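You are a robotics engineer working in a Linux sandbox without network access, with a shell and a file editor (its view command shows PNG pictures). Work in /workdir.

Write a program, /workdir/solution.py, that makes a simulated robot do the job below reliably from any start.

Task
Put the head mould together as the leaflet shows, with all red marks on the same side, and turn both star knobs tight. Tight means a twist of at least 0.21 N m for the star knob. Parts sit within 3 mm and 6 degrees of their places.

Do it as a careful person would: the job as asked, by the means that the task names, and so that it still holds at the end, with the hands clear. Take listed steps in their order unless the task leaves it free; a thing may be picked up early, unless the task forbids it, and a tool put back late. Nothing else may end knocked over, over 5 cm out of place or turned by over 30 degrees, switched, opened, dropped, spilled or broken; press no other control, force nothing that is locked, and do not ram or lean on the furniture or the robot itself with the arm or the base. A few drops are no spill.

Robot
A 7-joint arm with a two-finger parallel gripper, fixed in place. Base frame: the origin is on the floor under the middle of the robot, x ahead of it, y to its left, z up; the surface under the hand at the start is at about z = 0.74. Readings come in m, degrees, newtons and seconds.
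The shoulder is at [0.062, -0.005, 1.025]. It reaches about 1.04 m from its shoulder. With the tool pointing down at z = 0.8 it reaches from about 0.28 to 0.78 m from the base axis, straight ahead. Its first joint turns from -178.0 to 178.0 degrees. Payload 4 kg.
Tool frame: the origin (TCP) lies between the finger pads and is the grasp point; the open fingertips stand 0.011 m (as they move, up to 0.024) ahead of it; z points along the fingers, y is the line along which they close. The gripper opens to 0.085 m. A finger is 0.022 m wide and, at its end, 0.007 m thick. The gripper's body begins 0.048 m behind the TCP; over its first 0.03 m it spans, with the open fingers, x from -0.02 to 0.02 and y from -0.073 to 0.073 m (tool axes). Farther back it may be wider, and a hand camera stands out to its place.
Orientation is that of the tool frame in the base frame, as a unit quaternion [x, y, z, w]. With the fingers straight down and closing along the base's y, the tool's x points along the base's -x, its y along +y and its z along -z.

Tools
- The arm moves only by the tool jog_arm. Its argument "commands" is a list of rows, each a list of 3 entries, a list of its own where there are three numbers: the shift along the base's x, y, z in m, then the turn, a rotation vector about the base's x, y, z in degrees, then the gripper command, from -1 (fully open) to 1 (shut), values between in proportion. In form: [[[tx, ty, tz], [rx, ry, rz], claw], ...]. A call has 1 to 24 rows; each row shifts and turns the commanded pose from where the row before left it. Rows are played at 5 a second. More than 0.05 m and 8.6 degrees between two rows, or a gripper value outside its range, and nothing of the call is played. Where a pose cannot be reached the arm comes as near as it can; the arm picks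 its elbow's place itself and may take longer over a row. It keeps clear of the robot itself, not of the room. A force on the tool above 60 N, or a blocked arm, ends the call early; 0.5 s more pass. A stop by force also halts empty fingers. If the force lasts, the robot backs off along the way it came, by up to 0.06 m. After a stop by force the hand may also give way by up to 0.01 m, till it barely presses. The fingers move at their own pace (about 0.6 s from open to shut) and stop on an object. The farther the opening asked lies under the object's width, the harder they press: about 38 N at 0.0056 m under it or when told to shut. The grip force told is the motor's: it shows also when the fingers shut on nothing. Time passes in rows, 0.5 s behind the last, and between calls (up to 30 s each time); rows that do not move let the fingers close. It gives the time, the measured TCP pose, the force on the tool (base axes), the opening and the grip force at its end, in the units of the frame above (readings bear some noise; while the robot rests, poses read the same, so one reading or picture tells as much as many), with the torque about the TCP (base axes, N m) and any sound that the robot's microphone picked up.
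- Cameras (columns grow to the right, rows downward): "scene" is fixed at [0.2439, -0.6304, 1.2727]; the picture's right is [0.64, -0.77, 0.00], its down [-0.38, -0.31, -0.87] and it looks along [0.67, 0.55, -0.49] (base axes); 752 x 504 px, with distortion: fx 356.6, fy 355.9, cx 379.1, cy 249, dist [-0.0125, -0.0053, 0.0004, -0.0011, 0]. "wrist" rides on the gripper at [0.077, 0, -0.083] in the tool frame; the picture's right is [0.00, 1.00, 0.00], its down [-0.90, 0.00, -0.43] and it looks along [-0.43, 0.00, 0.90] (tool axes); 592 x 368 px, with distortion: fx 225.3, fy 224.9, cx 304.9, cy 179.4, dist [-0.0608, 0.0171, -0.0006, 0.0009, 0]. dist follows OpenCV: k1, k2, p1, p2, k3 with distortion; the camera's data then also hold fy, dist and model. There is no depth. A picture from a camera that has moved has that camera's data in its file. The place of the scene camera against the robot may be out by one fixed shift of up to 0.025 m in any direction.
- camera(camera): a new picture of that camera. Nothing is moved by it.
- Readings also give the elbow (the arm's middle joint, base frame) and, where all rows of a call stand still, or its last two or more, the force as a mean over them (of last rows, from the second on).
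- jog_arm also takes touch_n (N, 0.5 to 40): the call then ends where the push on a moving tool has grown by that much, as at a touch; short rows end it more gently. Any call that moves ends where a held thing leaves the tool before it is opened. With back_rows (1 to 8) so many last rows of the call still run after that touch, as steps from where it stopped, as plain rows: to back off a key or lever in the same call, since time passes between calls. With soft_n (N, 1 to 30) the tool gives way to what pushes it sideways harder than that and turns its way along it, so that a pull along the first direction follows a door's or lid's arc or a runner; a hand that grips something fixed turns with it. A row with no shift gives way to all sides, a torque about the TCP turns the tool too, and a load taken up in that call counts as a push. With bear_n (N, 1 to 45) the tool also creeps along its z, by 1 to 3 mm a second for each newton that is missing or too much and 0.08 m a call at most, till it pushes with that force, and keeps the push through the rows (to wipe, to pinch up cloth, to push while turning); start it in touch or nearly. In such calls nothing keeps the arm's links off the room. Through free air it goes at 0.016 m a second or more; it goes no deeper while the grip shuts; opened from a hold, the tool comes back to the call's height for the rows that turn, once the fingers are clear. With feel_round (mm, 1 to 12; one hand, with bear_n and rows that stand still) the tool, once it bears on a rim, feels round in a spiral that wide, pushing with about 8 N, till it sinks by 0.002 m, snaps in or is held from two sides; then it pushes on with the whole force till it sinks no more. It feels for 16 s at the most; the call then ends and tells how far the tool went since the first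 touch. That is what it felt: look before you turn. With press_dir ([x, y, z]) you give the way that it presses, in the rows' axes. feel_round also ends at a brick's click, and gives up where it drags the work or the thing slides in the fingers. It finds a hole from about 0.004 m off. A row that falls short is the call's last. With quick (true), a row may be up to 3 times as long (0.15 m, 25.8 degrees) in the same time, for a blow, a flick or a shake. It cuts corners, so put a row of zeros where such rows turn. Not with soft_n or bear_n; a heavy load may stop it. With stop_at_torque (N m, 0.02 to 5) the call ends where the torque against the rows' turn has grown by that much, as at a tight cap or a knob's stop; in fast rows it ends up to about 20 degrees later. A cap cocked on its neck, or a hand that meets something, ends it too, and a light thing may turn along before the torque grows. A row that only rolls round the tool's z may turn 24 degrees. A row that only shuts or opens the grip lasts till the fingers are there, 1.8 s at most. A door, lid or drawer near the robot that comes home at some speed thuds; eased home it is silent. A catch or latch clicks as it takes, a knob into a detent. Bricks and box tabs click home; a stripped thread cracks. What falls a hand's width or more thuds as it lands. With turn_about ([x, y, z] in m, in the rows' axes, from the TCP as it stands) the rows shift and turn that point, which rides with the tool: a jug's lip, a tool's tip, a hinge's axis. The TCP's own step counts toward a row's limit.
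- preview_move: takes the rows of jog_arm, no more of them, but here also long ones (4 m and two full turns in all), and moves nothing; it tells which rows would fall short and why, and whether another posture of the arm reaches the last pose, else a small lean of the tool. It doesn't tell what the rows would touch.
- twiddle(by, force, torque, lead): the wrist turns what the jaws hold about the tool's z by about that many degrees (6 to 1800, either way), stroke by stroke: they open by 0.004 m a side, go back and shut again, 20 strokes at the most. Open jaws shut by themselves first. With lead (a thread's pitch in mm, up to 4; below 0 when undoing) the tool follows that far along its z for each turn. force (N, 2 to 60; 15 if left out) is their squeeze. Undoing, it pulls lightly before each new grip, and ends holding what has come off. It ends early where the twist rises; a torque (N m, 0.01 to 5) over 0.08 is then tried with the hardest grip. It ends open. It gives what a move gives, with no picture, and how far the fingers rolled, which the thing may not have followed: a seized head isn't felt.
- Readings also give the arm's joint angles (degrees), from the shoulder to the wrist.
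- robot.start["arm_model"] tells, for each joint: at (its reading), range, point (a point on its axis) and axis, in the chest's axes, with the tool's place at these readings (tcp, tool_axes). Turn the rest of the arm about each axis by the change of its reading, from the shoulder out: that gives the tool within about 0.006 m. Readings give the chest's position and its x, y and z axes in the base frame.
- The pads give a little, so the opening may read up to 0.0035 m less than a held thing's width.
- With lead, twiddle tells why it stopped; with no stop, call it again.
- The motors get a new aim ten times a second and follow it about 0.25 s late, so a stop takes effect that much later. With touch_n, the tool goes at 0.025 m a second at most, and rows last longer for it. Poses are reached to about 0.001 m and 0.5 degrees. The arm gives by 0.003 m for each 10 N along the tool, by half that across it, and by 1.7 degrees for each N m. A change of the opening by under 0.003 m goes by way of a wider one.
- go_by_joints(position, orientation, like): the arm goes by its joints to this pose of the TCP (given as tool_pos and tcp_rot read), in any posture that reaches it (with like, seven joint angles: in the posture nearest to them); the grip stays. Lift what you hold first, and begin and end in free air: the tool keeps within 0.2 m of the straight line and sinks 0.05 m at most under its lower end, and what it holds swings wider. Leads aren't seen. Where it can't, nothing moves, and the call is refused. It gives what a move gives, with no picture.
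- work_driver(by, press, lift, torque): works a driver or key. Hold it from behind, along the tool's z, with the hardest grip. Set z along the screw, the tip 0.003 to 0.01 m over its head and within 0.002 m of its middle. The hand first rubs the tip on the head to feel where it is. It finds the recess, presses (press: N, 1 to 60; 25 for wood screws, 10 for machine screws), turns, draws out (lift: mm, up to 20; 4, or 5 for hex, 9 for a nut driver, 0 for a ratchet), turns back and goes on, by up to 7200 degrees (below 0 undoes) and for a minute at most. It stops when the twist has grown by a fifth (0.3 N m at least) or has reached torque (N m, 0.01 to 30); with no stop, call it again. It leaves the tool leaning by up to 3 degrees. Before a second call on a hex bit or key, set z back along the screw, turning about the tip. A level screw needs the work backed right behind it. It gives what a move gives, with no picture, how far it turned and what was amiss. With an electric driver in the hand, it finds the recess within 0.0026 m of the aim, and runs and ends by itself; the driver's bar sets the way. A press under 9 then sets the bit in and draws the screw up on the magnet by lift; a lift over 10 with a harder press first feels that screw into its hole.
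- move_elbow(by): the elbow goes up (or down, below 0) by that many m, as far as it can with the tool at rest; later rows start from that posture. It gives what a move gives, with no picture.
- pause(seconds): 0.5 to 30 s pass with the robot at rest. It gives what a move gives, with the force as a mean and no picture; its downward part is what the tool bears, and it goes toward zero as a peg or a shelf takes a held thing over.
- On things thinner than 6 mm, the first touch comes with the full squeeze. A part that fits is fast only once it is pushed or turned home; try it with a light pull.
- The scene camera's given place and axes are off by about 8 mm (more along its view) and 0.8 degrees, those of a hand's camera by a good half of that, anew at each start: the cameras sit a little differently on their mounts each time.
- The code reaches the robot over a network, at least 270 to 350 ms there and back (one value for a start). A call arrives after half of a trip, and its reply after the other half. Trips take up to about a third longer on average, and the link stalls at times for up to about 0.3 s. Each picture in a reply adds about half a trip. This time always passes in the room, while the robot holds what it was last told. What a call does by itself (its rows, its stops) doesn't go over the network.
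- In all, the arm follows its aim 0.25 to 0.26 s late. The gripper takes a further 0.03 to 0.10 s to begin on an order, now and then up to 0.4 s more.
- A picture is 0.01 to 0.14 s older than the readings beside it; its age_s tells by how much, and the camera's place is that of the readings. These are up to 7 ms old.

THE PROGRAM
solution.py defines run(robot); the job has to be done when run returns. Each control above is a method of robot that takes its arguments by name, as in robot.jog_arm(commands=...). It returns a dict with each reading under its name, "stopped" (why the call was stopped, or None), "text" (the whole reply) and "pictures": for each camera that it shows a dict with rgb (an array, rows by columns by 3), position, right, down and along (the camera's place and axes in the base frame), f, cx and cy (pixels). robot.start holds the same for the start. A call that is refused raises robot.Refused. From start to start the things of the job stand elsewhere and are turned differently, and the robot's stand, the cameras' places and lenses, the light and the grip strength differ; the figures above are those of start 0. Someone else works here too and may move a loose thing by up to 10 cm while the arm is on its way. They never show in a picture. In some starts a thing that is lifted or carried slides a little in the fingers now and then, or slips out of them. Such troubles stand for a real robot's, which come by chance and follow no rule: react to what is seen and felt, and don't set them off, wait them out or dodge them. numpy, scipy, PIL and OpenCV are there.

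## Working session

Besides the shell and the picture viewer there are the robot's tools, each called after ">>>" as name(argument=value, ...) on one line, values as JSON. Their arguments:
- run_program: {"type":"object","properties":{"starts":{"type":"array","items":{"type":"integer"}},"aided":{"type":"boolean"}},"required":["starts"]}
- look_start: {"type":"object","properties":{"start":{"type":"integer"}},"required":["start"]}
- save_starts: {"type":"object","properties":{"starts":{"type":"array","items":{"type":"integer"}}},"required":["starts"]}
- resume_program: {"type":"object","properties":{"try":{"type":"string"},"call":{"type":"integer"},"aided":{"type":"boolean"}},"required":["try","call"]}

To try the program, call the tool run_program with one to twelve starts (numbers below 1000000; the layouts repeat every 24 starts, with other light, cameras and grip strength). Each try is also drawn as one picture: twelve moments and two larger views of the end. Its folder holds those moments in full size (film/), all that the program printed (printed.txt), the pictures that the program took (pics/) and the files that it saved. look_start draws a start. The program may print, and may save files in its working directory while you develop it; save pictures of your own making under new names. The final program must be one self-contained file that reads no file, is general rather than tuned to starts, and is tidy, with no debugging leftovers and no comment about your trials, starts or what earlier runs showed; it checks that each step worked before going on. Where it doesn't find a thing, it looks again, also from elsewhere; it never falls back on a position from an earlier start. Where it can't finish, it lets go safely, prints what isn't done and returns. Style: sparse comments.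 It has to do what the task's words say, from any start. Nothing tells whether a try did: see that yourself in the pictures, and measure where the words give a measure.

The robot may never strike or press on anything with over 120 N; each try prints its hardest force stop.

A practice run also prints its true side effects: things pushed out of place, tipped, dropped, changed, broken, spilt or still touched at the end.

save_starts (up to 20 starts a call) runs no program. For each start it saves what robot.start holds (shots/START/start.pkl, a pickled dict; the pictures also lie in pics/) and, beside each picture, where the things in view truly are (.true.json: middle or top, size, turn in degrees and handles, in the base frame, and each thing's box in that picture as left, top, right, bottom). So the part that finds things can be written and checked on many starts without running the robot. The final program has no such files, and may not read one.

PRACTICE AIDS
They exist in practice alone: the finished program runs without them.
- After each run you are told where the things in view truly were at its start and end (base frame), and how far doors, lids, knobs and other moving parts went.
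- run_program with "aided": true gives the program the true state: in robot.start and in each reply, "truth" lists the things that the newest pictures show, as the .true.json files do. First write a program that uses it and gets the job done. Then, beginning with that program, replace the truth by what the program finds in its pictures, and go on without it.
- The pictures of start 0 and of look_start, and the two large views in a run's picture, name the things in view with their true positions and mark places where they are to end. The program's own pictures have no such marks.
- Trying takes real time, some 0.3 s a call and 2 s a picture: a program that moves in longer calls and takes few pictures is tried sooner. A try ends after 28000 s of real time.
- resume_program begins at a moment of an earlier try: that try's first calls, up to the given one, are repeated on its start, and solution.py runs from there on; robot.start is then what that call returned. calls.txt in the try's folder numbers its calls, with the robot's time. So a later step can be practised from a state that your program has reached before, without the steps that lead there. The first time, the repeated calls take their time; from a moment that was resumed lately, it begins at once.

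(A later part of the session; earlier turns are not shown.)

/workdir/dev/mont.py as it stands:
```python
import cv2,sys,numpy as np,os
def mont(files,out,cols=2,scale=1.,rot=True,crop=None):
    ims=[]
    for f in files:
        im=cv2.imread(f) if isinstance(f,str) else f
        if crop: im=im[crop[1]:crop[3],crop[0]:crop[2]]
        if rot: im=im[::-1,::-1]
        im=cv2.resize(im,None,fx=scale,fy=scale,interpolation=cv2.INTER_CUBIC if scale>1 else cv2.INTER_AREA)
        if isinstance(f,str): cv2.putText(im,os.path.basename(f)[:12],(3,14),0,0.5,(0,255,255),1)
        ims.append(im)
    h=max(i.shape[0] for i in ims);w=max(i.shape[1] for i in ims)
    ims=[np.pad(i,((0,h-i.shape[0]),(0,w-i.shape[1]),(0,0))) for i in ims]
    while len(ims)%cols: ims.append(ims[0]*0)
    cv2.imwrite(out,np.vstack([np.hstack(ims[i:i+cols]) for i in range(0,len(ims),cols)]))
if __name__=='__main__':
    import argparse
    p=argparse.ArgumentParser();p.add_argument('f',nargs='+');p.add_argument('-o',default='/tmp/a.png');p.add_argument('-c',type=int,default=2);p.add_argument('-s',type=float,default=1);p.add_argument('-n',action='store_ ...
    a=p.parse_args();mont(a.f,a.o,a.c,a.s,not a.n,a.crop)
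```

>>> run_program(starts=[0,1,2,4,6,7,8,9,11,12,13,14], aided=true)

```text
start 0: the simulator could not run this start; take another

start 1: the simulator could not run this start; take another

start 2: the simulator could not run this start; take another

start 4: the program ran to its end; ended at 694 s after 358 calls; force stops 0; side effects: none; picture: runs/014_start4/film.png
truly, at the start (base frame, m): mould base middle [0.443, 0.002, 0.785], turned 162.0 degrees; core pin middle [0.586, -0.069, 0.756], turned -124.0 degrees; lower mould block middle [0.533, 0.255, 0.76], turned -86.0 degrees; upper mould block middle [0.76, 0.152, 0.752], turned 48.0 degrees; core pin middle [0.472, -0.418, 0.756], turned 157.0 degrees; lower mould block middle [0.551, 0.173, 0.76], turned -70.0 degrees; upper mould block middle [0.756, -0.145, 0.752], turned 98.0 degrees; clamp plate middle [0.665, -0.024, 0.745], turned -73.0 degrees; sprue bush middle [0.447, -0.158, 0.763], turned -61.0 degrees; star knob middle [0.604, -0.23, 0.754], turned -172.0 degrees; star knob middle [0.761, -0.298, 0.75], turned -178.0 degrees; block tray middle [0.581, 0.222, 0.748], turned -78.0 degrees
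truly, at the end (base frame, m): mould base middle [0.443, 0.002, 0.785], turned 162.0 degrees; lower mould block middle [0.413, 0.013, 0.774], turned 162.0 degrees; upper mould block middle [0.475, -0.009, 0.796], turned 161.0 degrees; lower mould block middle [0.475, -0.009, 0.774], turned 161.0 degrees; upper mould block middle [0.413, 0.013, 0.796], turned 161.0 degrees; clamp plate middle [0.444, 0.002, 0.813], turned -18.0 degrees; sprue bush middle [0.444, 0.002, 0.805], turned -33.0 degrees; star knob middle [0.513, -0.021, 0.835], turned -63.0 degrees; star knob middle [0.374, 0.025, 0.835], turned 101.0 degrees; block tray middle [0.581, 0.222, 0.748], turned -78.0 degrees; pin tray middle [0.597, -0.286, 0.748], turned -84.0 degrees

start 6: the program ran to its end; ended at 887 s after 447 calls; force stops 0; side effects: none; picture: runs/014_start6/film.png
truly, at the start (base frame, m): mould base middle [0.535, 0.084, 0.785], turned -142.0 degrees; core pin middle [0.738, -0.026, 0.756], turned 93.0 degrees; lower mould block middle [0.521, 0.379, 0.76], turned -88.0 degrees; upper mould block middle [0.816, 0.181, 0.752], turned -109.0 degrees; core pin middle [0.836, 0.033, 0.756], turned 115.0 degrees; lower mould block middle [0.535, 0.297, 0.76], turned -72.0 degrees; upper mould block middle [0.634, 0.328, 0.756], turned -81.0 degrees; clamp plate middle [0.731, 0.113, 0.745], turned -99.0 degrees; sprue bush middle [0.672, -0.024, 0.763], turned 21.0 degrees; star knob middle [0.451, -0.044, 0.75], turned -138.0 degrees; star knob middle [0.565, -0.045, 0.75], turned 40.0 degrees; block tray middle [0.567, 0.345, 0.748], turned -80.0 degrees
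truly, at the end (base frame, m): mould base middle [0.535, 0.084, 0.785], turned -142.0 degrees; lower mould block middle [0.561, 0.104, 0.774], turned -142.0 degrees; lower mould block middle [0.509, 0.064, 0.774], turned -142.0 degrees; upper mould block middle [0.561, 0.104, 0.796], turned -142.0 degrees; clamp plate middle [0.535, 0.084, 0.813], turned 38.0 degrees; sprue bush middle [0.535, 0.084, 0.805], turned 94.0 degrees; star knob middle [0.478, 0.039, 0.835], turned -157.0 degrees; pin tray middle [0.66, -0.2, 0.748], turned -90.0 degrees; block tray middle [0.567, 0.345, 0.748], turned -80.0 degrees; drilled block middle [0.8, -0.11, 0.75], turned -90.0 degrees

start 7: the simulator could not run this start; take another

start 8: the program ran to its end; ended at 1400 s after 679 calls; force stops 0; side effects: none; picture: runs/014_start8/film.png
truly, at the start (base frame, m): mould base middle [0.491, 0.048, 0.785], turned -159.0 degrees; core pin middle [0.631, 0.154, 0.756], turned 85.0 degrees; lower mould block middle [0.58, 0.347, 0.76], turned -98.0 degrees; upper mould block middle [0.354, 0.256, 0.752], turned 155.0 degrees; core pin middle [0.575, -0.07, 0.756], turned -75.0 degrees; lower mould block middle [0.399, 0.164, 0.756], turned -1.0 degrees; upper mould block middle [0.766, 0.254, 0.752], turned 56.0 degrees; clamp plate middle [0.665, 0.038, 0.745], turned -85.0 degrees; sprue bush middle [0.779, 0.043, 0.763], turned 180.0 degrees; star knob middle [0.797, -0.226, 0.75], turned -164.0 degrees; star knob middle [0.636, -0.342, 0.75], turned 94.0 degrees; block tray middle [0.62, 0.305, 0.748], turned -90.0 degrees; pin tray middle [0.61, -0.2, 0.748], turned -90.0 degrees
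truly, at the end (base frame, m): mould base middle [0.491, 0.048, 0.785], turned -159.0 degrees; lower mould block middle [0.522, 0.06, 0.774], turned -159.0 degrees; upper mould block middle [0.522, 0.059, 0.796], turned -159.0 degrees; lower mould block middle [0.46, 0.036, 0.774], turned -159.0 degrees; upper mould block middle [0.459, 0.036, 0.796], turned -159.0 degrees; clamp plate middle [0.491, 0.048, 0.813], turned 20.0 degrees; sprue bush middle [0.732, 0.037, 0.749], turned -121.0 degrees; star knob middle [0.797, -0.226, 0.75], turned -164.0 degrees; star knob middle [0.636, -0.342, 0.75], turned 94.0 degrees; pin tray middle [0.61, -0.2, 0.748], turned -90.0 degrees; drilled block middle [0.75, -0.11, 0.75], turned -90.0 degrees; leaflet middle [0.919, 0.05, 0.873], turned -90.0 degrees
Trying again: the lower block slipped out of the fingers.
Trying again: the sprue bush slipped out of the fingers.
Trying again: no sprue bush was found that the hand can take.
Trying again: no sprue bush was found that the hand can take.
Trying again: no sprue bush was found that the hand can take.
Trying again: no sprue bush was found that the hand can take.
Trying again: no sprue bush was found that the hand can take.
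Trying again: no sprue bush was found that the hand can take.
Trying again: no sprue bush was found that the hand can take.
Trying again: no sprue bush was found that the hand can take.
Trying again: no sprue bush was found that the hand can take.
Stopped: the sprue bush could not be fitted.

start 9: the program ran to its end; ended at 758 s after 400 calls; force stops 0; side effects: none; picture: runs/014_start9/film.png
truly, at the start (base frame, m): mould base middle [0.541, 0.053, 0.785], turned 162.0 degrees; core pin middle [0.614, -0.08, 0.756], turned -16.0 degrees; lower mould block middle [0.462, 0.194, 0.756], turned -102.0 degrees; upper mould block middle [0.754, 0.179, 0.752], turned -61.0 degrees; core pin middle [0.773, 0.008, 0.756], turned -120.0 degrees; lower mould block middle [0.577, 0.297, 0.76], turned -82.0 degrees; upper mould block middle [0.594, 0.393, 0.756], turned -34.0 degrees; clamp plate middle [0.691, 0.022, 0.745], turned -96.0 degrees; sprue bush middle [0.455, -0.084, 0.763], turned -75.0 degrees; star knob middle [0.485, -0.188, 0.754], turned 112.0 degrees; star knob middle [0.505, -0.278, 0.754], turned -154.0 degrees; pin tray middle [0.553, -0.232, 0.748], turned -75.0 degrees; drilled block middle [0.75, -0.11, 0.75], turned -90.0 degrees
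truly, at the end (base frame, m): mould base middle [0.541, 0.053, 0.785], turned 162.0 degrees; lower mould block middle [0.51, 0.063, 0.774], turned 162.0 degrees; upper mould block middle [0.51, 0.064, 0.796], turned 162.0 degrees; lower mould block middle [0.572, 0.043, 0.774], turned 162.0 degrees; upper mould block middle [0.573, 0.043, 0.796], turned 162.0 degrees; clamp plate middle [0.542, 0.053, 0.813], turned -18.0 degrees; sprue bush middle [0.542, 0.053, 0.805], turned -122.0 degrees; star knob middle [0.472, 0.075, 0.835], turned -122.0 degrees; star knob middle [0.611, 0.031, 0.835], turned 177.0 degrees; block tray middle [0.617, 0.34, 0.748], turned -90.0 degrees; pin tray middle [0.553, -0.232, 0.748], turned -75.0 degrees; drilled block middle [0.75, -0.11, 0.75], turned -90.0 degrees; leaflet middle [0.91, 0.091, 0.873], turned -91.0 degrees

start 11: the simulator could not run this start; take another

start 12: the program ran to its end; ended at 851 s after 433 calls; force stops 0; side effects: none; picture: runs/014_start12/film.png
truly, at the start (base frame, m): mould base middle [0.428, 0.08, 0.785], turned 68.0 degrees; core pin middle [0.895, -0.246, 0.756], turned -135.0 degrees; lower mould block middle [0.63, 0.297, 0.76], turned -98.0 degrees; upper mould block middle [0.791, 0.053, 0.752], turned 124.0 degrees; core pin middle [0.537, -0.296, 0.756], turned 138.0 degrees; lower mould block middle [0.63, 0.213, 0.76], turned -82.0 degrees; upper mould block middle [0.489, 0.235, 0.752], turned 27.0 degrees; clamp plate middle [0.656, -0.012, 0.745], turned -92.0 degrees; sprue bush middle [0.5, -0.196, 0.763], turned 5.0 degrees; star knob middle [0.557, -0.067, 0.75], turned -163.0 degrees; star knob middle [0.769, -0.299, 0.75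], turned 64.0 degrees
truly, at the end (base frame, m): mould base middle [0.428, 0.081, 0.785], turned 68.0 degrees; lower mould block middle [0.44, 0.111, 0.774], turned 67.0 degrees; upper mould block middle [0.44, 0.111, 0.796], turned 67.0 degrees; lower mould block middle [0.415, 0.05, 0.774], turned 68.0 degrees; upper mould block middle [0.415, 0.05, 0.796], turned 68.0 degrees; clamp plate middle [0.428, 0.081, 0.813], turned 68.0 degrees; sprue bush middle [0.428, 0.081, 0.805], turned 74.0 degrees; star knob middle [0.4, 0.013, 0.835], turned -97.0 degrees; star knob middle [0.455, 0.148, 0.835], turned -7.0 degrees; block tray middle [0.67, 0.255, 0.748], turned -90.0 degrees
Trying again: the star knob is not where it was.

start 13: the program ran to its end; ended at 703 s after 370 calls; force stops 0; side effects: none; picture: runs/014_start13/film.png
truly, at the start (base frame, m): mould base middle [0.62, 0.063, 0.785], turned -94.0 degrees; core pin middle [0.508, -0.121, 0.756], turned -125.0 degrees; lower mould block middle [0.601, 0.333, 0.76], turned -96.0 degrees; upper mould block middle [0.695, 0.26, 0.756], turned -52.0 degrees; core pin middle [0.591, -0.228, 0.76], turned 37.0 degrees; lower mould block middle [0.604, 0.249, 0.76], turned -80.0 degrees; upper mould block middle [0.621, 0.465, 0.752], turned -149.0 degrees; clamp plate middle [0.717, 0.054, 0.745], turned -91.0 degrees; sprue bush middle [0.784, 0.094, 0.763], turned -33.0 degrees; star knob middle [0.478, 0.116, 0.75], turned -67.0 degrees; star knob middle [0.635, -0.066, 0.75], turned -172.0 degrees
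truly, at the end (base frame, m): mould base middle [0.62, 0.063, 0.785], turned -94.0 degrees; lower mould block middle [0.622, 0.096, 0.774], turned -94.0 degrees; upper mould block middle [0.617, 0.03, 0.796], turned -94.0 degrees; lower mould block middle [0.618, 0.031, 0.774], turned -94.0 degrees; upper mould block middle [0.623, 0.096, 0.796], turned -94.0 degrees; clamp plate middle [0.62, 0.063, 0.813], turned 86.0 degrees; sprue bush middle [0.62, 0.063, 0.805], turned 25.0 degrees; star knob middle [0.625, 0.136, 0.835], turned -35.0 degrees; star knob middle [0.615, -0.009, 0.835], turned -80.0 degrees; pin tray middle [0.66, -0.2, 0.748], turned -90.0 degrees; drilled block middle [0.8, -0.11, 0.75], turned -90.0 degrees; block tray middle [0.642, 0.292, 0.748], turned -88.0 degrees; leaflet middle [0.969, 0.05, 0.873], turned -90.0 degrees

start 14: the program did not end by itself; ended at 247 s after 133 calls; force stops 0; side effects: none; picture: runs/014_start14/film.png
truly, at the start (base frame, m): mould base middle [0.581, 0.069, 0.785], turned -88.0 degrees; core pin middle [0.488, 0.069, 0.756], turned -12.0 degrees; lower mould block middle [0.59, 0.3, 0.76], turned 79.0 degrees; upper mould block middle [0.771, 0.245, 0.752], turned -93.0 degrees; core pin middle [0.625, -0.083, 0.756], turned 60.0 degrees; lower mould block middle [0.754, 0.03, 0.756], turned 163.0 degrees; upper mould block middle [0.683, 0.344, 0.756], turned 93.0 degrees; clamp plate middle [0.675, 0.068, 0.745], turned -93.0 degrees; sprue bush middle [0.736, -0.17, 0.763], turned -76.0 degrees; star knob middle [0.564, -0.326, 0.754], turned 142.0 degrees; star knob middle [0.582, -0.193, 0.754], turned 79.0 degrees; block tray middle [0.621, 0.305, 0.748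], turned -87.0 degrees
truly, at the end (base frame, m): mould base middle [0.581, 0.069, 0.785], turned -88.0 degrees; core pin middle [0.506, 0.026, 0.747], turned -32.0 degrees; lower mould block middle [0.59, 0.3, 0.76], turned 79.0 degrees; upper mould block middle [0.771, 0.245, 0.752], turned -93.0 degrees; core pin middle [0.579, 0.102, 0.766], turned -147.0 degrees; lower mould block middle [0.754, 0.03, 0.756], turned 163.0 degrees; upper mould block middle [0.683, 0.344, 0.756], turned 93.0 degrees; clamp plate middle [0.675, 0.068, 0.745], turned -93.0 degrees; sprue bush middle [0.736, -0.17, 0.763], turned -76.0 degrees; star knob middle [0.564, -0.326, 0.754], turned 142.0 degrees; star knob middle [0.582, -0.193, 0.754], turned 79.0 degrees; pin tray middle [0.566, -0.254, 0.748], turned -82.0 degrees; drilled block middle [0.75, -0.11, 0.75], turned -90.0 degrees; leaflet middle [0.911, 0.045, 0.873], turned -89.0 degrees
Trying again: the core pin slipped out of the fingers.
```

```bash
cd /workdir/runs; free -m; dmesg 2>/dev/null | grep -i "killed process" | tail -8 | cut -c1-200; ls -d 014*; tail -n 8 014_start14/dbg.txt | cut -c1-200; cat 014_start14/printed.txt | tail -3; ls 014_start14
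```

```text
               total        used        free      shared  buff/cache   available
Mem:            3984         346        3331          13         532        3638
Swap:              0           0           0
014_start0
014_start1
014_start11
014_start12
014_start13
014_start14
014_start2
014_start4
014_start6
014_start7
014_start8
014_start9
 139.3   182 #17   stop ['jog'] stopped in row 6: the force on the tool changed by as much a [578.7 101.2 790. ] [0.7, -0.5, 0.9] gap 8.9 
 139.3   182 #17   in [ 0.1 -0.6 -0.1] [-8.4, 51.3, -33.7, 87.2, 33.0, 51.6, 56.2]
 143.0   186 #18   SEATED core  [578.8 102.3 749.9] y152.5 t0.0 s0.61 e0.62 [-0.  -0.4 -0. ]
 143.0   188 #18 PICK core  [487.3  69.6 739.8] y-0.5 t0.0 s0.59 e0.60 lean 0 roll 20 open 18 cost 0.0
 166.4   206 #20   settle [-0.6  0.6  0.3] [-0.2 -0.1  0.2]
 168.8   208 #20   picked gap 8.7 hold [ 0.1  0.1 40.6] moved [-0.2 -0.5 -0. ] [8.2, 38.6, -1.0, 108.4, 0.9, 33.0, 19.5]
 171.9   211 #20   stop ['jog'] stopped in row 11: the held thing left the tool; the command [559.6  45.1 840.9] [-0.2, -0.7, 0.5] gap 0.0 
 171.9   211 #20 SETBACK the core pin slipped out of the fingers
Trying again: the core pin slipped out of the fingers.
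calls.txt
dbg.txt
film
film.png
pics
printed.txt
solution.py
```

```bash
cd /workdir/runs; for s in 0 1 2 4 6 7 8 9 11 12 13 14; do d=014_start$s; echo "$s first $(stat -c %y $d/solution.py | cut -c12-19) lastpic $(stat -c %y $d/pics/$(ls $d/pics | tail -1)| cut -c12-19) dbg $(stat -c %y $d/dbg.txt| cut -c12-19) calls $(stat -c %y $d/calls.txt 2>/dev/null| cut -c12-19)"; done; grep -h "SETBACK\|left the tool" 014_start{0,1,2,7,8,11,12}/dbg.txt -H | grep -v "was found" | sed 's/the command[a-z]*//; s/014_start//; s/.dbg.txt//' | cut -c1-170
```

```text
0 first 15:34:41 lastpic 00:00:00 dbg 15:51:10 calls 
1 first 15:35:15 lastpic 00:00:00 dbg 15:51:20 calls 
2 first 15:34:04 lastpic 00:00:00 dbg 15:51:31 calls 
4 first 15:35:17 lastpic 00:00:00 dbg 16:01:32 calls 00:00:00
6 first 15:34:05 lastpic 00:00:00 dbg 16:03:38 calls 00:00:00
7 first 15:34:03 lastpic 00:00:00 dbg 15:51:09 calls 
8 first 15:34:01 lastpic 00:00:00 dbg 16:12:20 calls 00:00:00
9 first 15:34:39 lastpic 00:00:00 dbg 16:01:40 calls 00:00:00
11 first 15:34:36 lastpic 00:00:00 dbg 15:50:14 calls 
12 first 15:34:38 lastpic 00:00:00 dbg 16:04:24 calls 00:00:00
13 first 15:35:17 lastpic 00:00:00 dbg 16:01:54 calls 00:00:00
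14 first 15:35:18 lastpic 00:00:00 dbg 15:38:49 calls 00:00:00
7: 125.2   177 #15   stop ['jog'] stopped in row 14: the held thing left the tool;  [489.7 -99.6 854.5] [-0.2, 0.6, 0.6] gap 0.0 
7: 125.2   177 #15 SETBACK the core pin slipped out of the fingers
8: 259.8   320 #30   stop ['jog'] stopped in row 10: the held thing left the tool;  [415.3 130.5 812.2] [-0.1, 0.2, 0.3] gap 0.0 
8: 259.8   320 #30 SETBACK the lower block slipped out of the fingers
8: 671.5  1534 #65   stop ['jog'] stopped in row 12: the held thing left the tool;  [643.3  43.6 854. ] [0.2, -0.4, 1.3] gap 0.0 
8: 671.5  1534 #65 SETBACK the sprue bush slipped out of the fingers
8:1399.5  2299 #182 SETBACK the sprue bush could not be fitted
11: 480.0   936 #49   stop ['jog'] stopped in row 8: the held thing left the tool;  [ 411.1 -576.5  864.5] [-0.5, 0.0, 1.5] gap 0.0 
11: 480.0   936 #49 SETBACK the clamp plate slipped out of the fingers
12: 603.8  1478 #58 SETBACK the star knob is not where it was
```

```bash
cd /workdir/runs; awk '/SETBACK/{p=1} p' 014_start7/dbg.txt | grep -v " hold \[.*\] \[.*[0-9]$" | head -26 | cut -c1-150; echo; awk '/SETBACK the sprue/{p=1} p' 014_start8/dbg.txt | head -6| cut -c1-150; awk '/SETBACK the lower/{p=1} p' 014_start8/dbg.txt | grep lower | head -3| cut -c1-150; echo; awk '/SETBACK/{p=1} p' 014_start0/dbg.txt | head -7| cut -c1-150; grep "star" 014_start12/dbg.txt | cut -c1-100; cd ../dev; python3 mont.py ../runs/014_start0/pics/$(ls ../runs/014_start0/pics | grep wrist.png | sed -n 2p) ../runs/014_start0/pics/$(ls ../runs/014_start0/pics | grep wrist.png | tail -3 | head -1) ../runs/014_start8/pics/$(ls ../runs/014_start8/pics | grep wrist.png | tail -3 | head -1) ../runs/014_start14/pics/$(ls ../runs/014_start14/pics | grep wrist.png | tail -11 | head -1) $(ls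 ../runs/014_start11/pics/*wrist.png | tail -6 | sed -n '1p;3p') -c 3; ls ../runs/014_start11/pics/*wrist.png | wc -l
```

```text
 125.2   177 #15 SETBACK the core pin slipped out of the fingers
 198.5   277 #28 survey mould [459.  -40.9 739.6] y163.1 t0.0 s0.72 e0.72 mount [-3.6 -0.4  4.6] 
        clamp [671.1 -19.9 739.7] y97.1 t0.0 s0.80 e0.81 
        lower [486.8 172.6 743.8] y-49.4 t0.0 s0.62 e0.63 
        lower [441.5 243.5 743.8] y-65.4 t0.0 s0.57 e0.58 
        upper [472.3 376.2 739.5] y-39.2 t0.0 s0.64 e0.65 
        upper [758.6  25.  739.6] y23.8 t0.0 s0.67 e0.67 
        sprue [594.  -62.7 739.5] y-2.9 t0.0 s0.55 e0.63 
        star  [ 564.  -148.7  739.8] y24.7 t0.0 s0.49 e0.55 
        core  [ 745.5 -109.2  739.6] y0.3 t0.0 s0.54 e0.54 
        star  [ 629.9 -479.2  739.8] y37.8 t0.0 s0.44 e0.48 
        core  [ 477.4 -182.7  749.4] y59.5 t99.0 s0.35 e0.36
 198.5   278 #28 PICK core  [ 745.5 -109.2  739.6] y0.3 t0.0 s0.54 e0.54 lean 8 roll 10 open 18 cost 0.6
 247.8   311 #30   picked gap 8.8 hold [-1.4  0.  42.6] moved [-0.2 -0.2 -0. ] [-10.3, 61.3, -0.7, 54.9, -1.2, 56.1, 10.7]
 264.5   333 #32   stop ['jog'] stopped in row 7: the force on the tool changed by as much a [488.3 -50.7 793.6] [-0.8, 0.2, 0.2] gap 8.5 
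 264.5   333 #32   in [0.4 0.6 0.7] [-3.6, 33.8, 3.6, 116.9, -2.5, 21.4, -8.5]
 268.4   337 #33   SEATED core  [489.4 -50.4 749.6] y-17.1 t0.0 s0.59 e0.60 [1.1 0.3 0. ]
 268.4   337 #33 PICK core  [ 477.4 -182.7  749.4] y59.5 t99.0 s0.35 e0.36 lean 40 roll -69 open 18 cost 6.0
 295.6   363 #35   picked gap 8.9 hold [-22.4   0.   27. ] moved [-0.6 -1.1 -0.1] [-52.7, 52.7, -1.2, 98.8, -45.6, 55.3, -33.3]
 310.3   722 #36   stop ['jog'] stopped in row 8: the force on the tool changed by as much a [ 447.1 -189.9  767.8] [-0.1, -0.6, 0.1] gap 8.9 
 312.0   724 #36   put down core  [ 458.7 -170.2  739.6] y60.0 t0.0 s0.00 e0.00
 312.0   725 #36 PICK core  [ 458.7 -170.2  739.6] y60.0 t0.0 s0.00 e0.00 lean 0 roll -97 open 18 cost 0.0
 354.1   760 #38   picked gap 8.8 hold [ 0.1 -0.  41.2] moved [ 0.3  0.2 -0. ] [-22.1, 38.4, 1.9, 108.7, -2.7, 32.8, -94.0]
 382.6   797 #40   stop ['jog'] stopped in row 7: the force on the tool changed by as much a [426.6 -31.2 790.8] [0.2, -0.1, 0.7] gap 8.8 
 382.6   797 #40   in [ 0.7 -0.1  0.3] [-21.1, 34.8, -22.0, 119.9, 25.0, 29.8, -36.3]
 387.0   804 #41   SEATED core  [427.2 -30.9 749.6] y163.1 t0.0 s0.49 e0.49 [ 0.4 -0.5 -0. ]

 671.5  1534 #65 SETBACK the sprue bush slipped out of the fingers
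 752.3  1621 #78 survey mould [490.5  47.7 739.6] y-159.4 t0.0 s0.77 e0.77 mount [2.8 1.6 1.6] 
        star  [ 796.7 -226.9  740. ] y16.1 t0.0 s0.55 e0.58 
        star  [ 636.6 -341.8  740.2] y33.9 t0.0 s0.59 e0.60 
        sprue [710.8  45.5 745.9] y-23.6 t83.1 s0.46 e0.46
 752.3  1621 #78 SETBACK no sprue bush was found that the hand can take
 259.8   320 #30 SETBACK the lower block slipped out of the fingers
        lower [405.6 154.  739.8] y-10.1 t0.0 s0.74 e0.74
 344.9   764 #43 PICK lower [405.6 154.  739.8] y-10.1 t0.0 s0.74 e0.74 lean 0 roll 146 open 18 cost 0.6

 397.7   834 #43 SETBACK no clamp plate was found that the hand can take
 438.6   879 #51   base True [-0.1 -0.6] -0.05 0.64
 438.6   881 #51 survey mould [621.1  38.3 739.9] y84.4 t0.0 s0.73 e0.74 mount [ 1.5  1.7 -7.4] 
        clamp [780.   29.3 739.8] y90.3 t0.0 s0.83 e0.84 
        star  [497.   33.9 740. ] y38.9 t0.0 s0.54 e0.59 
        sprue [ 531.3 -114.5  739.7] y-1.5 t0.0 s0.58 e0.62 
        star  [528.6 119.6 740. ] y6.3 t0.0 s0.47 e0.54
        star  [557.1 -66.2 740.1] y17.4 t0.0 s0.50 e0.55 
        star  [ 768.8 -298.7  739.9] y3.7 t0.0 s0.39 e0.41
 592.6  1468 #56 PICK star  [557.1 -66.2 740.1] y17.4 t0.0 s0.50 e0.55 lean 0 roll 25 open 18 cost 0
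 603.8  1478 #58 SETBACK the star knob is not where it was
        star  [ 768.9 -298.9  740. ] y2.1 t0.0 s0.40 e0.41 
        star  [522.3 -26.1 740. ] y14.8 t0.0 s0.51 e0.56
 685.3  1564 #70 PICK star  [522.3 -26.1 740. ] y14.8 t0.0 s0.51 e0.56 lean 0 roll -42 open 18 cost 
 756.6  1646 #75   SEATED star  [399.2  12.8 824.9] y83.5 t0.0 s0.58 e0.59 [-0.4  0.6  0. ]
 756.6  1646 #75 PICK star  [ 768.9 -298.9  740. ] y2.1 t0.0 s0.40 e0.41 lean 16 roll 28 open 18 cos
 848.4  1784 #83   SEATED star  [454.6 149.  824.9] y-67.1 t0.0 s0.68 e0.69 [0.4 0.7 0. ]
62
```

View /tmp/a.png

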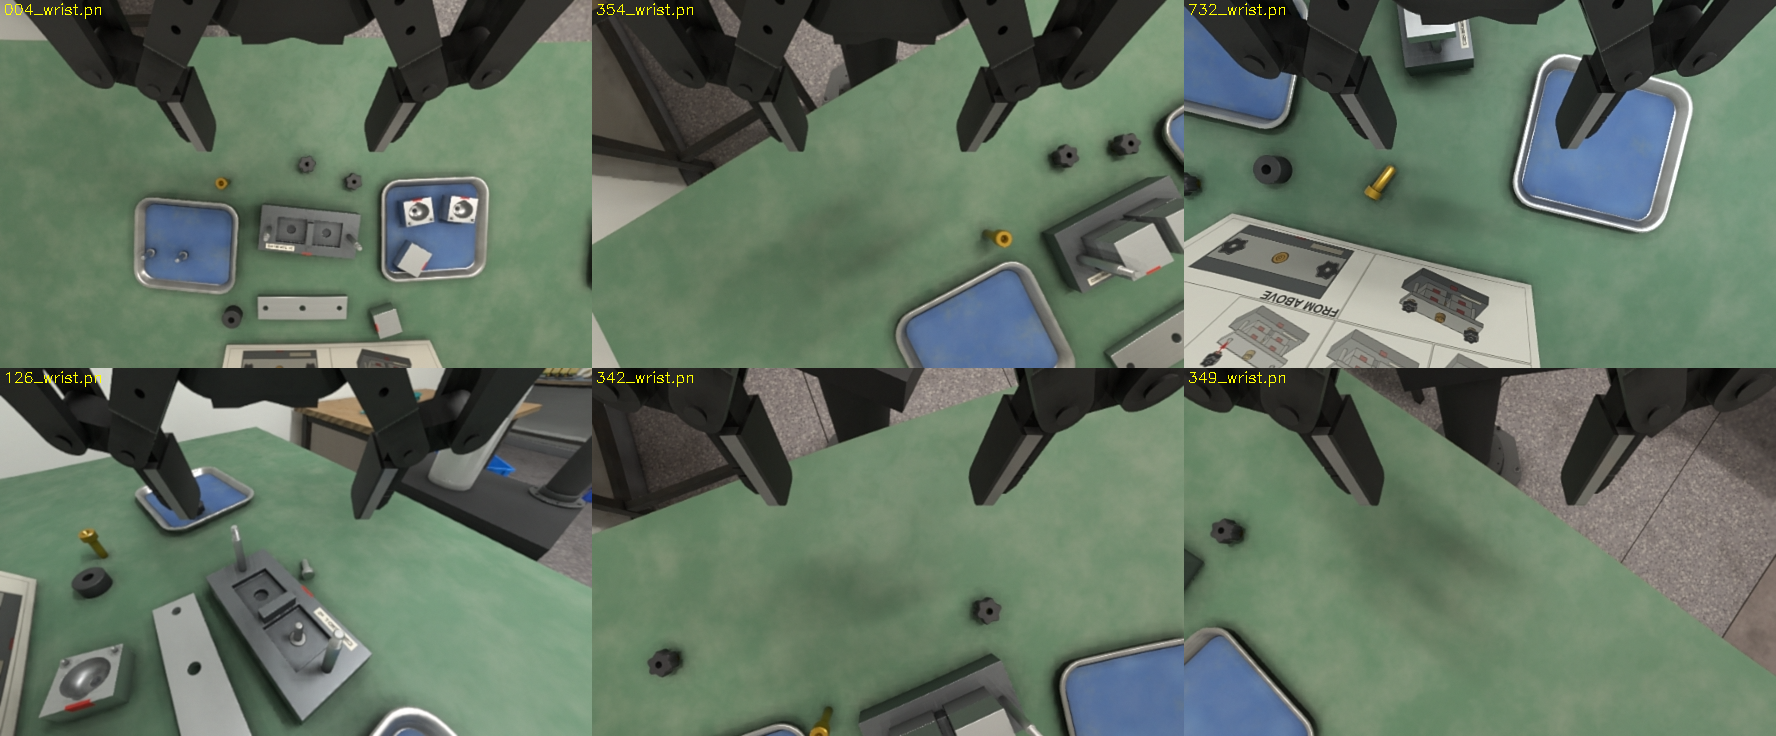

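```bash
cd /workdir/dev; wc -l src/*.py; cat src/a_geometry.py src/b_parts.py
```

```text
  152 src/a_geometry.py
  145 src/b_parts.py
  261 src/c_vision.py
  117 src/d_bench.py
  148 src/e_arm.py
  115 src/f_grasps.py
  487 src/g_job.py
 1425 total
"""Assembles the head mould. Lengths are in mm, angles in degrees, poses are 4x4 matrices."""
import functools
import itertools

import cv2
import numpy as np
from numpy.linalg import inv, norm
from scipy.spatial.transform import Rotation

NOMINAL_TABLE = 740.0
STEEL, GREY, DARK, RED, BRASS, TABLE, MAT = range(7)


# ---------------------------------------------------------------- geometry

def pose(at=(0, 0, 0), yaw=0.0, pitch=0.0, roll=0.0):
    return frame(at, Rotation.from_euler('ZYX', [yaw, pitch, roll], degrees=True))


def frame(at, rotation):
    T = np.eye(4)
    T[:3, :3], T[:3, 3] = rotation.as_matrix(), at
    return T


def moved(T, by):
    T = T.copy()
    T[:3, 3] += by
    return T


def raised(T, by):
    return moved(T, (0, 0, by))


def apply(T, points):
    return np.asarray(points) @ T[:3, :3].T + T[:3, 3]


def turn_between(A, B):
    return Rotation.from_matrix(B[:3, :3] @ A[:3, :3].T).as_rotvec(degrees=True)


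def heading(v):
    return np.degrees(np.arctan2(v[1], v[0]))


def direction(angle):
    return np.array([np.cos(np.radians(angle)), np.sin(np.radians(angle)), 0.0])


def tilt(T):
    return np.degrees(np.arccos(np.clip(T[2, 2], -1, 1)))


def wrap(angle):
    return (angle + 180) % 360 - 180


def unit(v):
    return v / (norm(v, axis=-1, keepdims=True) + 1e-9)


def corners(lo, hi):
    return np.array(list(itertools.product(*zip(lo, hi))), float)


class Shape:
    """Solids that hide things, edges that show in pictures and spots of known colour."""

    def __init__(self, spacing):
        self.spacing = spacing
        self.boxes, self.rods = [], []
        self.edges, self.spots = np.zeros((0, 6)), np.zeros((0, 7))

    def line(self, a, b):
        a, b = np.array(a, float), np.array(b, float)
        n = max(1, round(norm(b - a) / self.spacing))
        points = a + np.outer((np.arange(n) + 0.8) / (n + 0.6), b - a)
        self.edges = np.vstack([self.edges, np.c_[points, np.tile(unit(b - a), (n, 1))]])

    def rectangle(self, x, y, z, length, width):
        for s in (-0.5, 0.5):
            self.line((x - length / 2, y + s * width, z), (x + length / 2, y + s * width, z))
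            self.line((x + s * length, y - width / 2, z), (x + s * length, y + width / 2, z))

    def ring(self, x, y, z, diameter, squash=1.0, lobes=0.0):
        def curve(a):
            r = diameter / 2 + lobes * np.cos(6 * a)
            return np.c_[x + r * np.cos(a), y + squash * r * np.sin(a), np.full(len(a), z)]

        a = np.linspace(0, 2 * np.pi, max(8, round(np.pi * diameter / self.spacing)), endpoint=False)
        self.edges = np.vstack([self.edges, np.c_[curve(a), unit(curve(a + 1e-3) - curve(a))]])

    def paint(self, colour, normal, xs, ys, zs):
        spots = [(*p, *normal, colour) for p in itertools.product(xs, ys, zs)]
        self.spots = np.vstack([self.spots, spots])

    def solid(self, x, y, z0, z1, length, width):
        half = np.array([length, width]) / 2
        self.boxes.append((np.r_[(x, y) - half, z0], np.r_[(x, y) + half, z1]))

    def cage(self, z0, z1, length, width):
        for z in (z0, z1):
            self.rectangle(0, 0, z, length, width)
        for x, y in corners((-length / 2, -width / 2), (length / 2, width / 2)):
            self.line((x, y, z0), (x, y, z1))

    def rod(self, x, y, z0, z1, diameter, colour=None):
        self.rods.append((x, y, z0, z1, diameter / 2))
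        if colour is not None:
            for normal in map(direction, range(0, 360, 30)):
                px, py, _ = normal * diameter / 2
                self.paint(colour, normal, [x + px], [y + py], np.arange(z0 + 3, z1 - 1, 5))

    def solids(self):
        for lo, hi in self.boxes:
            yield corners(lo, hi)
        for x, y, z0, z1, radius in self.rods:
            yield np.array([direction(a) * radius + (x, y, z) for a in range(0, 360, 30) for z in (z0, z1)])

    def hides(self, points, eye, skin=0.2):
        ray = eye - points + 1e-9
        hidden = np.zeros(len(points), bool)
        for lo, hi in self.boxes:
            a, b = (lo + skin - points) / ray, (hi - skin - points) / ray
            hidden |= np.maximum(a, b).min(1) > np.minimum(a, b).max(1).clip(0)
        for x, y, z0, z1, radius in self.rods:
            offset = points[:, :2] - (x, y)
            run = (ray[:, :2] ** 2).sum(1)
            middle = -(offset * ray[:, :2]).sum(1) / run
            half = np.sqrt((middle ** 2 - ((offset ** 2).sum(1) - (radius - skin) ** 2) / run).clip(0))
            a, b = (z0 + skin - points[:, 2]) / ray[:, 2], (z1 - skin - points[:, 2]) / ray[:, 2]
            enter = np.maximum(middle - half, np.minimum(a, b)).clip(0)
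            hidden |= np.minimum(middle + half, np.maximum(a, b)) > enter
        return hidden

    def seen_from(self, eye, up):
        """Visible edges and spots. Upright faces mirror the bench, so their colour is left out."""
        edges = [self.edges]
        for x, y, z0, z1, radius in self.rods:
            towards = eye[:2] - (x, y)
            spread = np.degrees(np.arccos(min(1, radius / (norm(towards) + 1e-9))))
            for side in (-spread, spread):
                px, py, _ = direction(heading(towards) + side) * radius
                heights = np.arange(z0 + self.spacing / 2, z1, self.spacing)
                edges.append(np.reshape([(x + px, y + py, z, 0, 0, 1) for z in heights], (-1, 6)))
        edges = np.vstack(edges)
        end_on = abs((unit(eye - edges[:, :3]) * edges[:, 3:]).sum(1)) > 0.96
        spots = self.spots[(self.spots[:, 3:6] @ up > 0.6) | (self.spots[:, 6] >= DARK)]
        facing = (unit(eye - spots[:, :3]) * spots[:, 3:6]).sum(1) > 0.35
        return edges[~end_on & ~self.hides(edges[:, :3], eye)], spots[facing & ~self.hides(spots[:, :3], eye)]
# ---------------------------------------------------------------- the parts

def base_shape():
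    s = Shape(4.0)
    s.cage(0, 26, 180, 84)
    s.solid(0, 0, 0, 18, 180, 84)
    s.solid(0, 0, 0, 40, 10.4, 40)
    s.rectangle(0, 0, 40, 10.4, 40)
    s.rectangle(-48.3, -33, 26, 48.7, 9.3)
    for side in (-1, 1):
        s.solid(0, side * 32.8, 0, 26, 180, 18.4)
        s.solid(side * 74.8, 0, 0, 26, 30.4, 84)
        s.rectangle(side * 33, 0, 26, 53.2, 47.2)
        s.ring(side * 33, 0, 18, 17.2)
        s.rod(side * 73, 0, 26, 77, 10)
        s.rod(side * 73, 0, 77, 90, 8)
        s.ring(side * 73, 0, 91.3, 5.9)
    s.paint(GREY, (0, 0, 1), (-80, -40, 0, 40, 80), [34], [26])
    s.paint(GREY, (0, 0, 1), (-82, 40, 80), [-33], [26])
    s.paint(RED, (0, 0, 1), (-5, -2, 2, 5), [-40.7], [26])
    return s


def pin_shape():
    s = Shape(2.0)
    s.rod(0, 0, 0, 8, 16, STEEL)
    s.rod(0, 0, 8, 31, 9, STEEL)
    for z, diameter in ((0, 16), (8, 16), (33, 6), (33, 6.3), (33, 6.6)):
        s.ring(0, 0, z, diameter)
    s.paint(STEEL, (0, 0, 1), (-4.3, 4.3), (-4.3, 4.3), [8])
    s.paint(STEEL, (0, 0, 1), (-1, 1), (-1, 1), [33])
    s.paint(STEEL, (0, 0, -1), (-3, 3), (-3, 3), [0])
    return s


def block_shape(height, cavity_up):
    s = Shape(3.0)
    s.cage(0, height, 52, 46)
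    s.solid(0, 0, 0, height, 52, 46)
    s.ring(0, 0, height if cavity_up else 0, 39, squash=0.833)
    for side in (-1, 1):
        z = height * (side > 0)
        s.paint(STEEL, (0, 0, side), (-21, 21), (-18, -9, 9), [z])
        s.paint(STEEL, (side, 0, 0), [side * 26], (-17, 0, 17), (6, 18))
        s.paint(STEEL, (0, side, 0), (-20, 20), [side * 23], (6, 12, 18))
        if cavity_up:
            s.rod(side * 20.5, 17.5, height, height + 5, 5)
            s.ring(side * 20.5, 17.5, height + 6, 4)
    s.paint(RED, (0, 0, 1), (-6, -2, 2, 6), [-21.7], [height])
    s.paint(RED, (0, -1, 0), (-5, 0, 5), [-23], [height - 5])
    return s


def plate_shape():
    s = Shape(4.0)
    s.cage(0, 10, 176, 48)
    s.solid(0, 0, 0, 10, 176, 48)
    for z, side in ((0, -1), (10, 1)):
        for x, diameter in ((-73, 11), (0, 13), (73, 11)):
            s.ring(x, 0, z, diameter)
        s.paint(STEEL, (0, 0, side), (-82, -45, 0, 45, 82), (-17, 17), [z])
    return s


def bush_shape():
    s = Shape(2.0)
    s.rod(0, 0, 0, 36, 12, BRASS)
    s.rod(0, 0, 36, 47, 20, BRASS)
    for z, diameter in ((0, 11), (36, 20), (47, 20), (47, 9.6)):
        s.ring(0, 0, z, diameter)
    s.paint(BRASS, (0, 0, 1), (-5, 5), (-5, 5), [47])
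    return s


def knob_shape():
    s = Shape(2.0)
    s.rod(0, 0, 0, 7.2, 17)
    s.ring(0, 0, 0, 17)
    s.rod(0, 0, 7.2, 19.5, 23.6)
    for angle in range(0, 360, 60):
        x, y, _ = direction(angle) * 11.2
        s.rod(x, y, 7.2, 19.5, 8.6)
        s.paint(DARK, (0, 0, 1), [x], [y], [19.5])
        s.paint(DARK, (0, 0, -1), [x], [y], [7.2])
        s.paint(DARK, direction(angle), [x * 1.39], [y * 1.39], (11, 16))
    for z in (7.2, 19.5):
        s.ring(0, 0, z, 27.5, lobes=1.8)
    for z in (0, 19.5):
        s.ring(0, 0, z, 8.3)
    return s


class Kind:
    """A sort of part.

    period: its symmetry about z, 0 if it is round
    lying:  (pitch, roll) of the ways in which it can lie other than upright
    waist:  (half length, half width, bottom, top) of the stretch that the pads hold
    jaws:   (angle, width, cost) of the lines along which they can close
    lows:   heights of the fingertips over its foot when it stands, best first
    """

    def __init__(self, name, shape, period, lying=(), waist=(0, 0, 0, 0), jaws=(), lows=()):
        self.name, self.shape, self.period, self.lows = name, shape, period, lows
        self.spins = range(0, 360, period or 15)
        self.jaws = [(angle + spin, width, cost) for angle, width, cost in jaws for spin in self.spins]
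        self.waist = corners((-waist[0], -waist[1], waist[2]), (waist[0], waist[1], waist[3]))
        self.points = np.vstack([shape.edges[:, :3], *shape.solids()])
        self.size = np.ptp(self.points, axis=0)
        self.centre = np.array([0, 0, self.size[2] / 2])
        self.rests = [self.rest(pitch, roll) for pitch, roll in [(0, 0), *lying]]

    def rest(self, pitch, roll):
        T = pose(pitch=pitch, roll=roll) @ pose(-self.centre)
        return raised(T, -apply(T, self.points)[:, 2].min())


BLOCK_SIDES = [(90, 0), (-90, 0), (0, 90), (0, -90), (180, 0)]
BLOCK_JAWS = [(90, 46, 0), (270, 46, 0), (0, 52, 0.3), (180, 52, 0.3)]
BASE = Kind('mould base', base_shape(), 360)
PIN = Kind('core pin', pin_shape(), 0, [(98.7, 0)], (0, 0, 15, 31), [(90, 9, 0)], (17, 20, 13))
LOWER = Kind('lower block', block_shape(26, True), 360, BLOCK_SIDES, (26, 23, 0, 26), BLOCK_JAWS, (11, 15, 18))
UPPER = Kind('upper block', block_shape(24, False), 360, BLOCK_SIDES, (26, 23, 0, 24), BLOCK_JAWS, (3, 9, 14, 17))
PLATE = Kind('clamp plate', plate_shape(), 180, [], (30, 24, 0, 10), [(90, 48, 0)], (1.3,))
BUSH = Kind('sprue bush', bush_shape(), 0, [(83.7, 0), (180, 0)], (0, 0, 36, 47), [(90, 20, 0)], (37.5,))
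KNOB = Kind('star knob', knob_shape(), 60, [(0, 90), (180, 0), (0, 54)], (6, 6, 7.5, 19.5),
            [(90, 28, 0), (0, 31, 6)], (4, 9, 13))


class Thing:
    def __init__(self, kind, T):
        self.kind, self.T = kind, T
        self.edges = self.score = self.evidence = 0.0

    @property
    def centre(self):
        return apply(self.T, self.kind.centre)

    @property
    def points(self):
        return apply(self.T, self.kind.points)

    def hides(self, points, eye):
        back = inv(self.T)
        return self.kind.shape.hides(apply(back, points), apply(back, eye), skin=-1.0)
```

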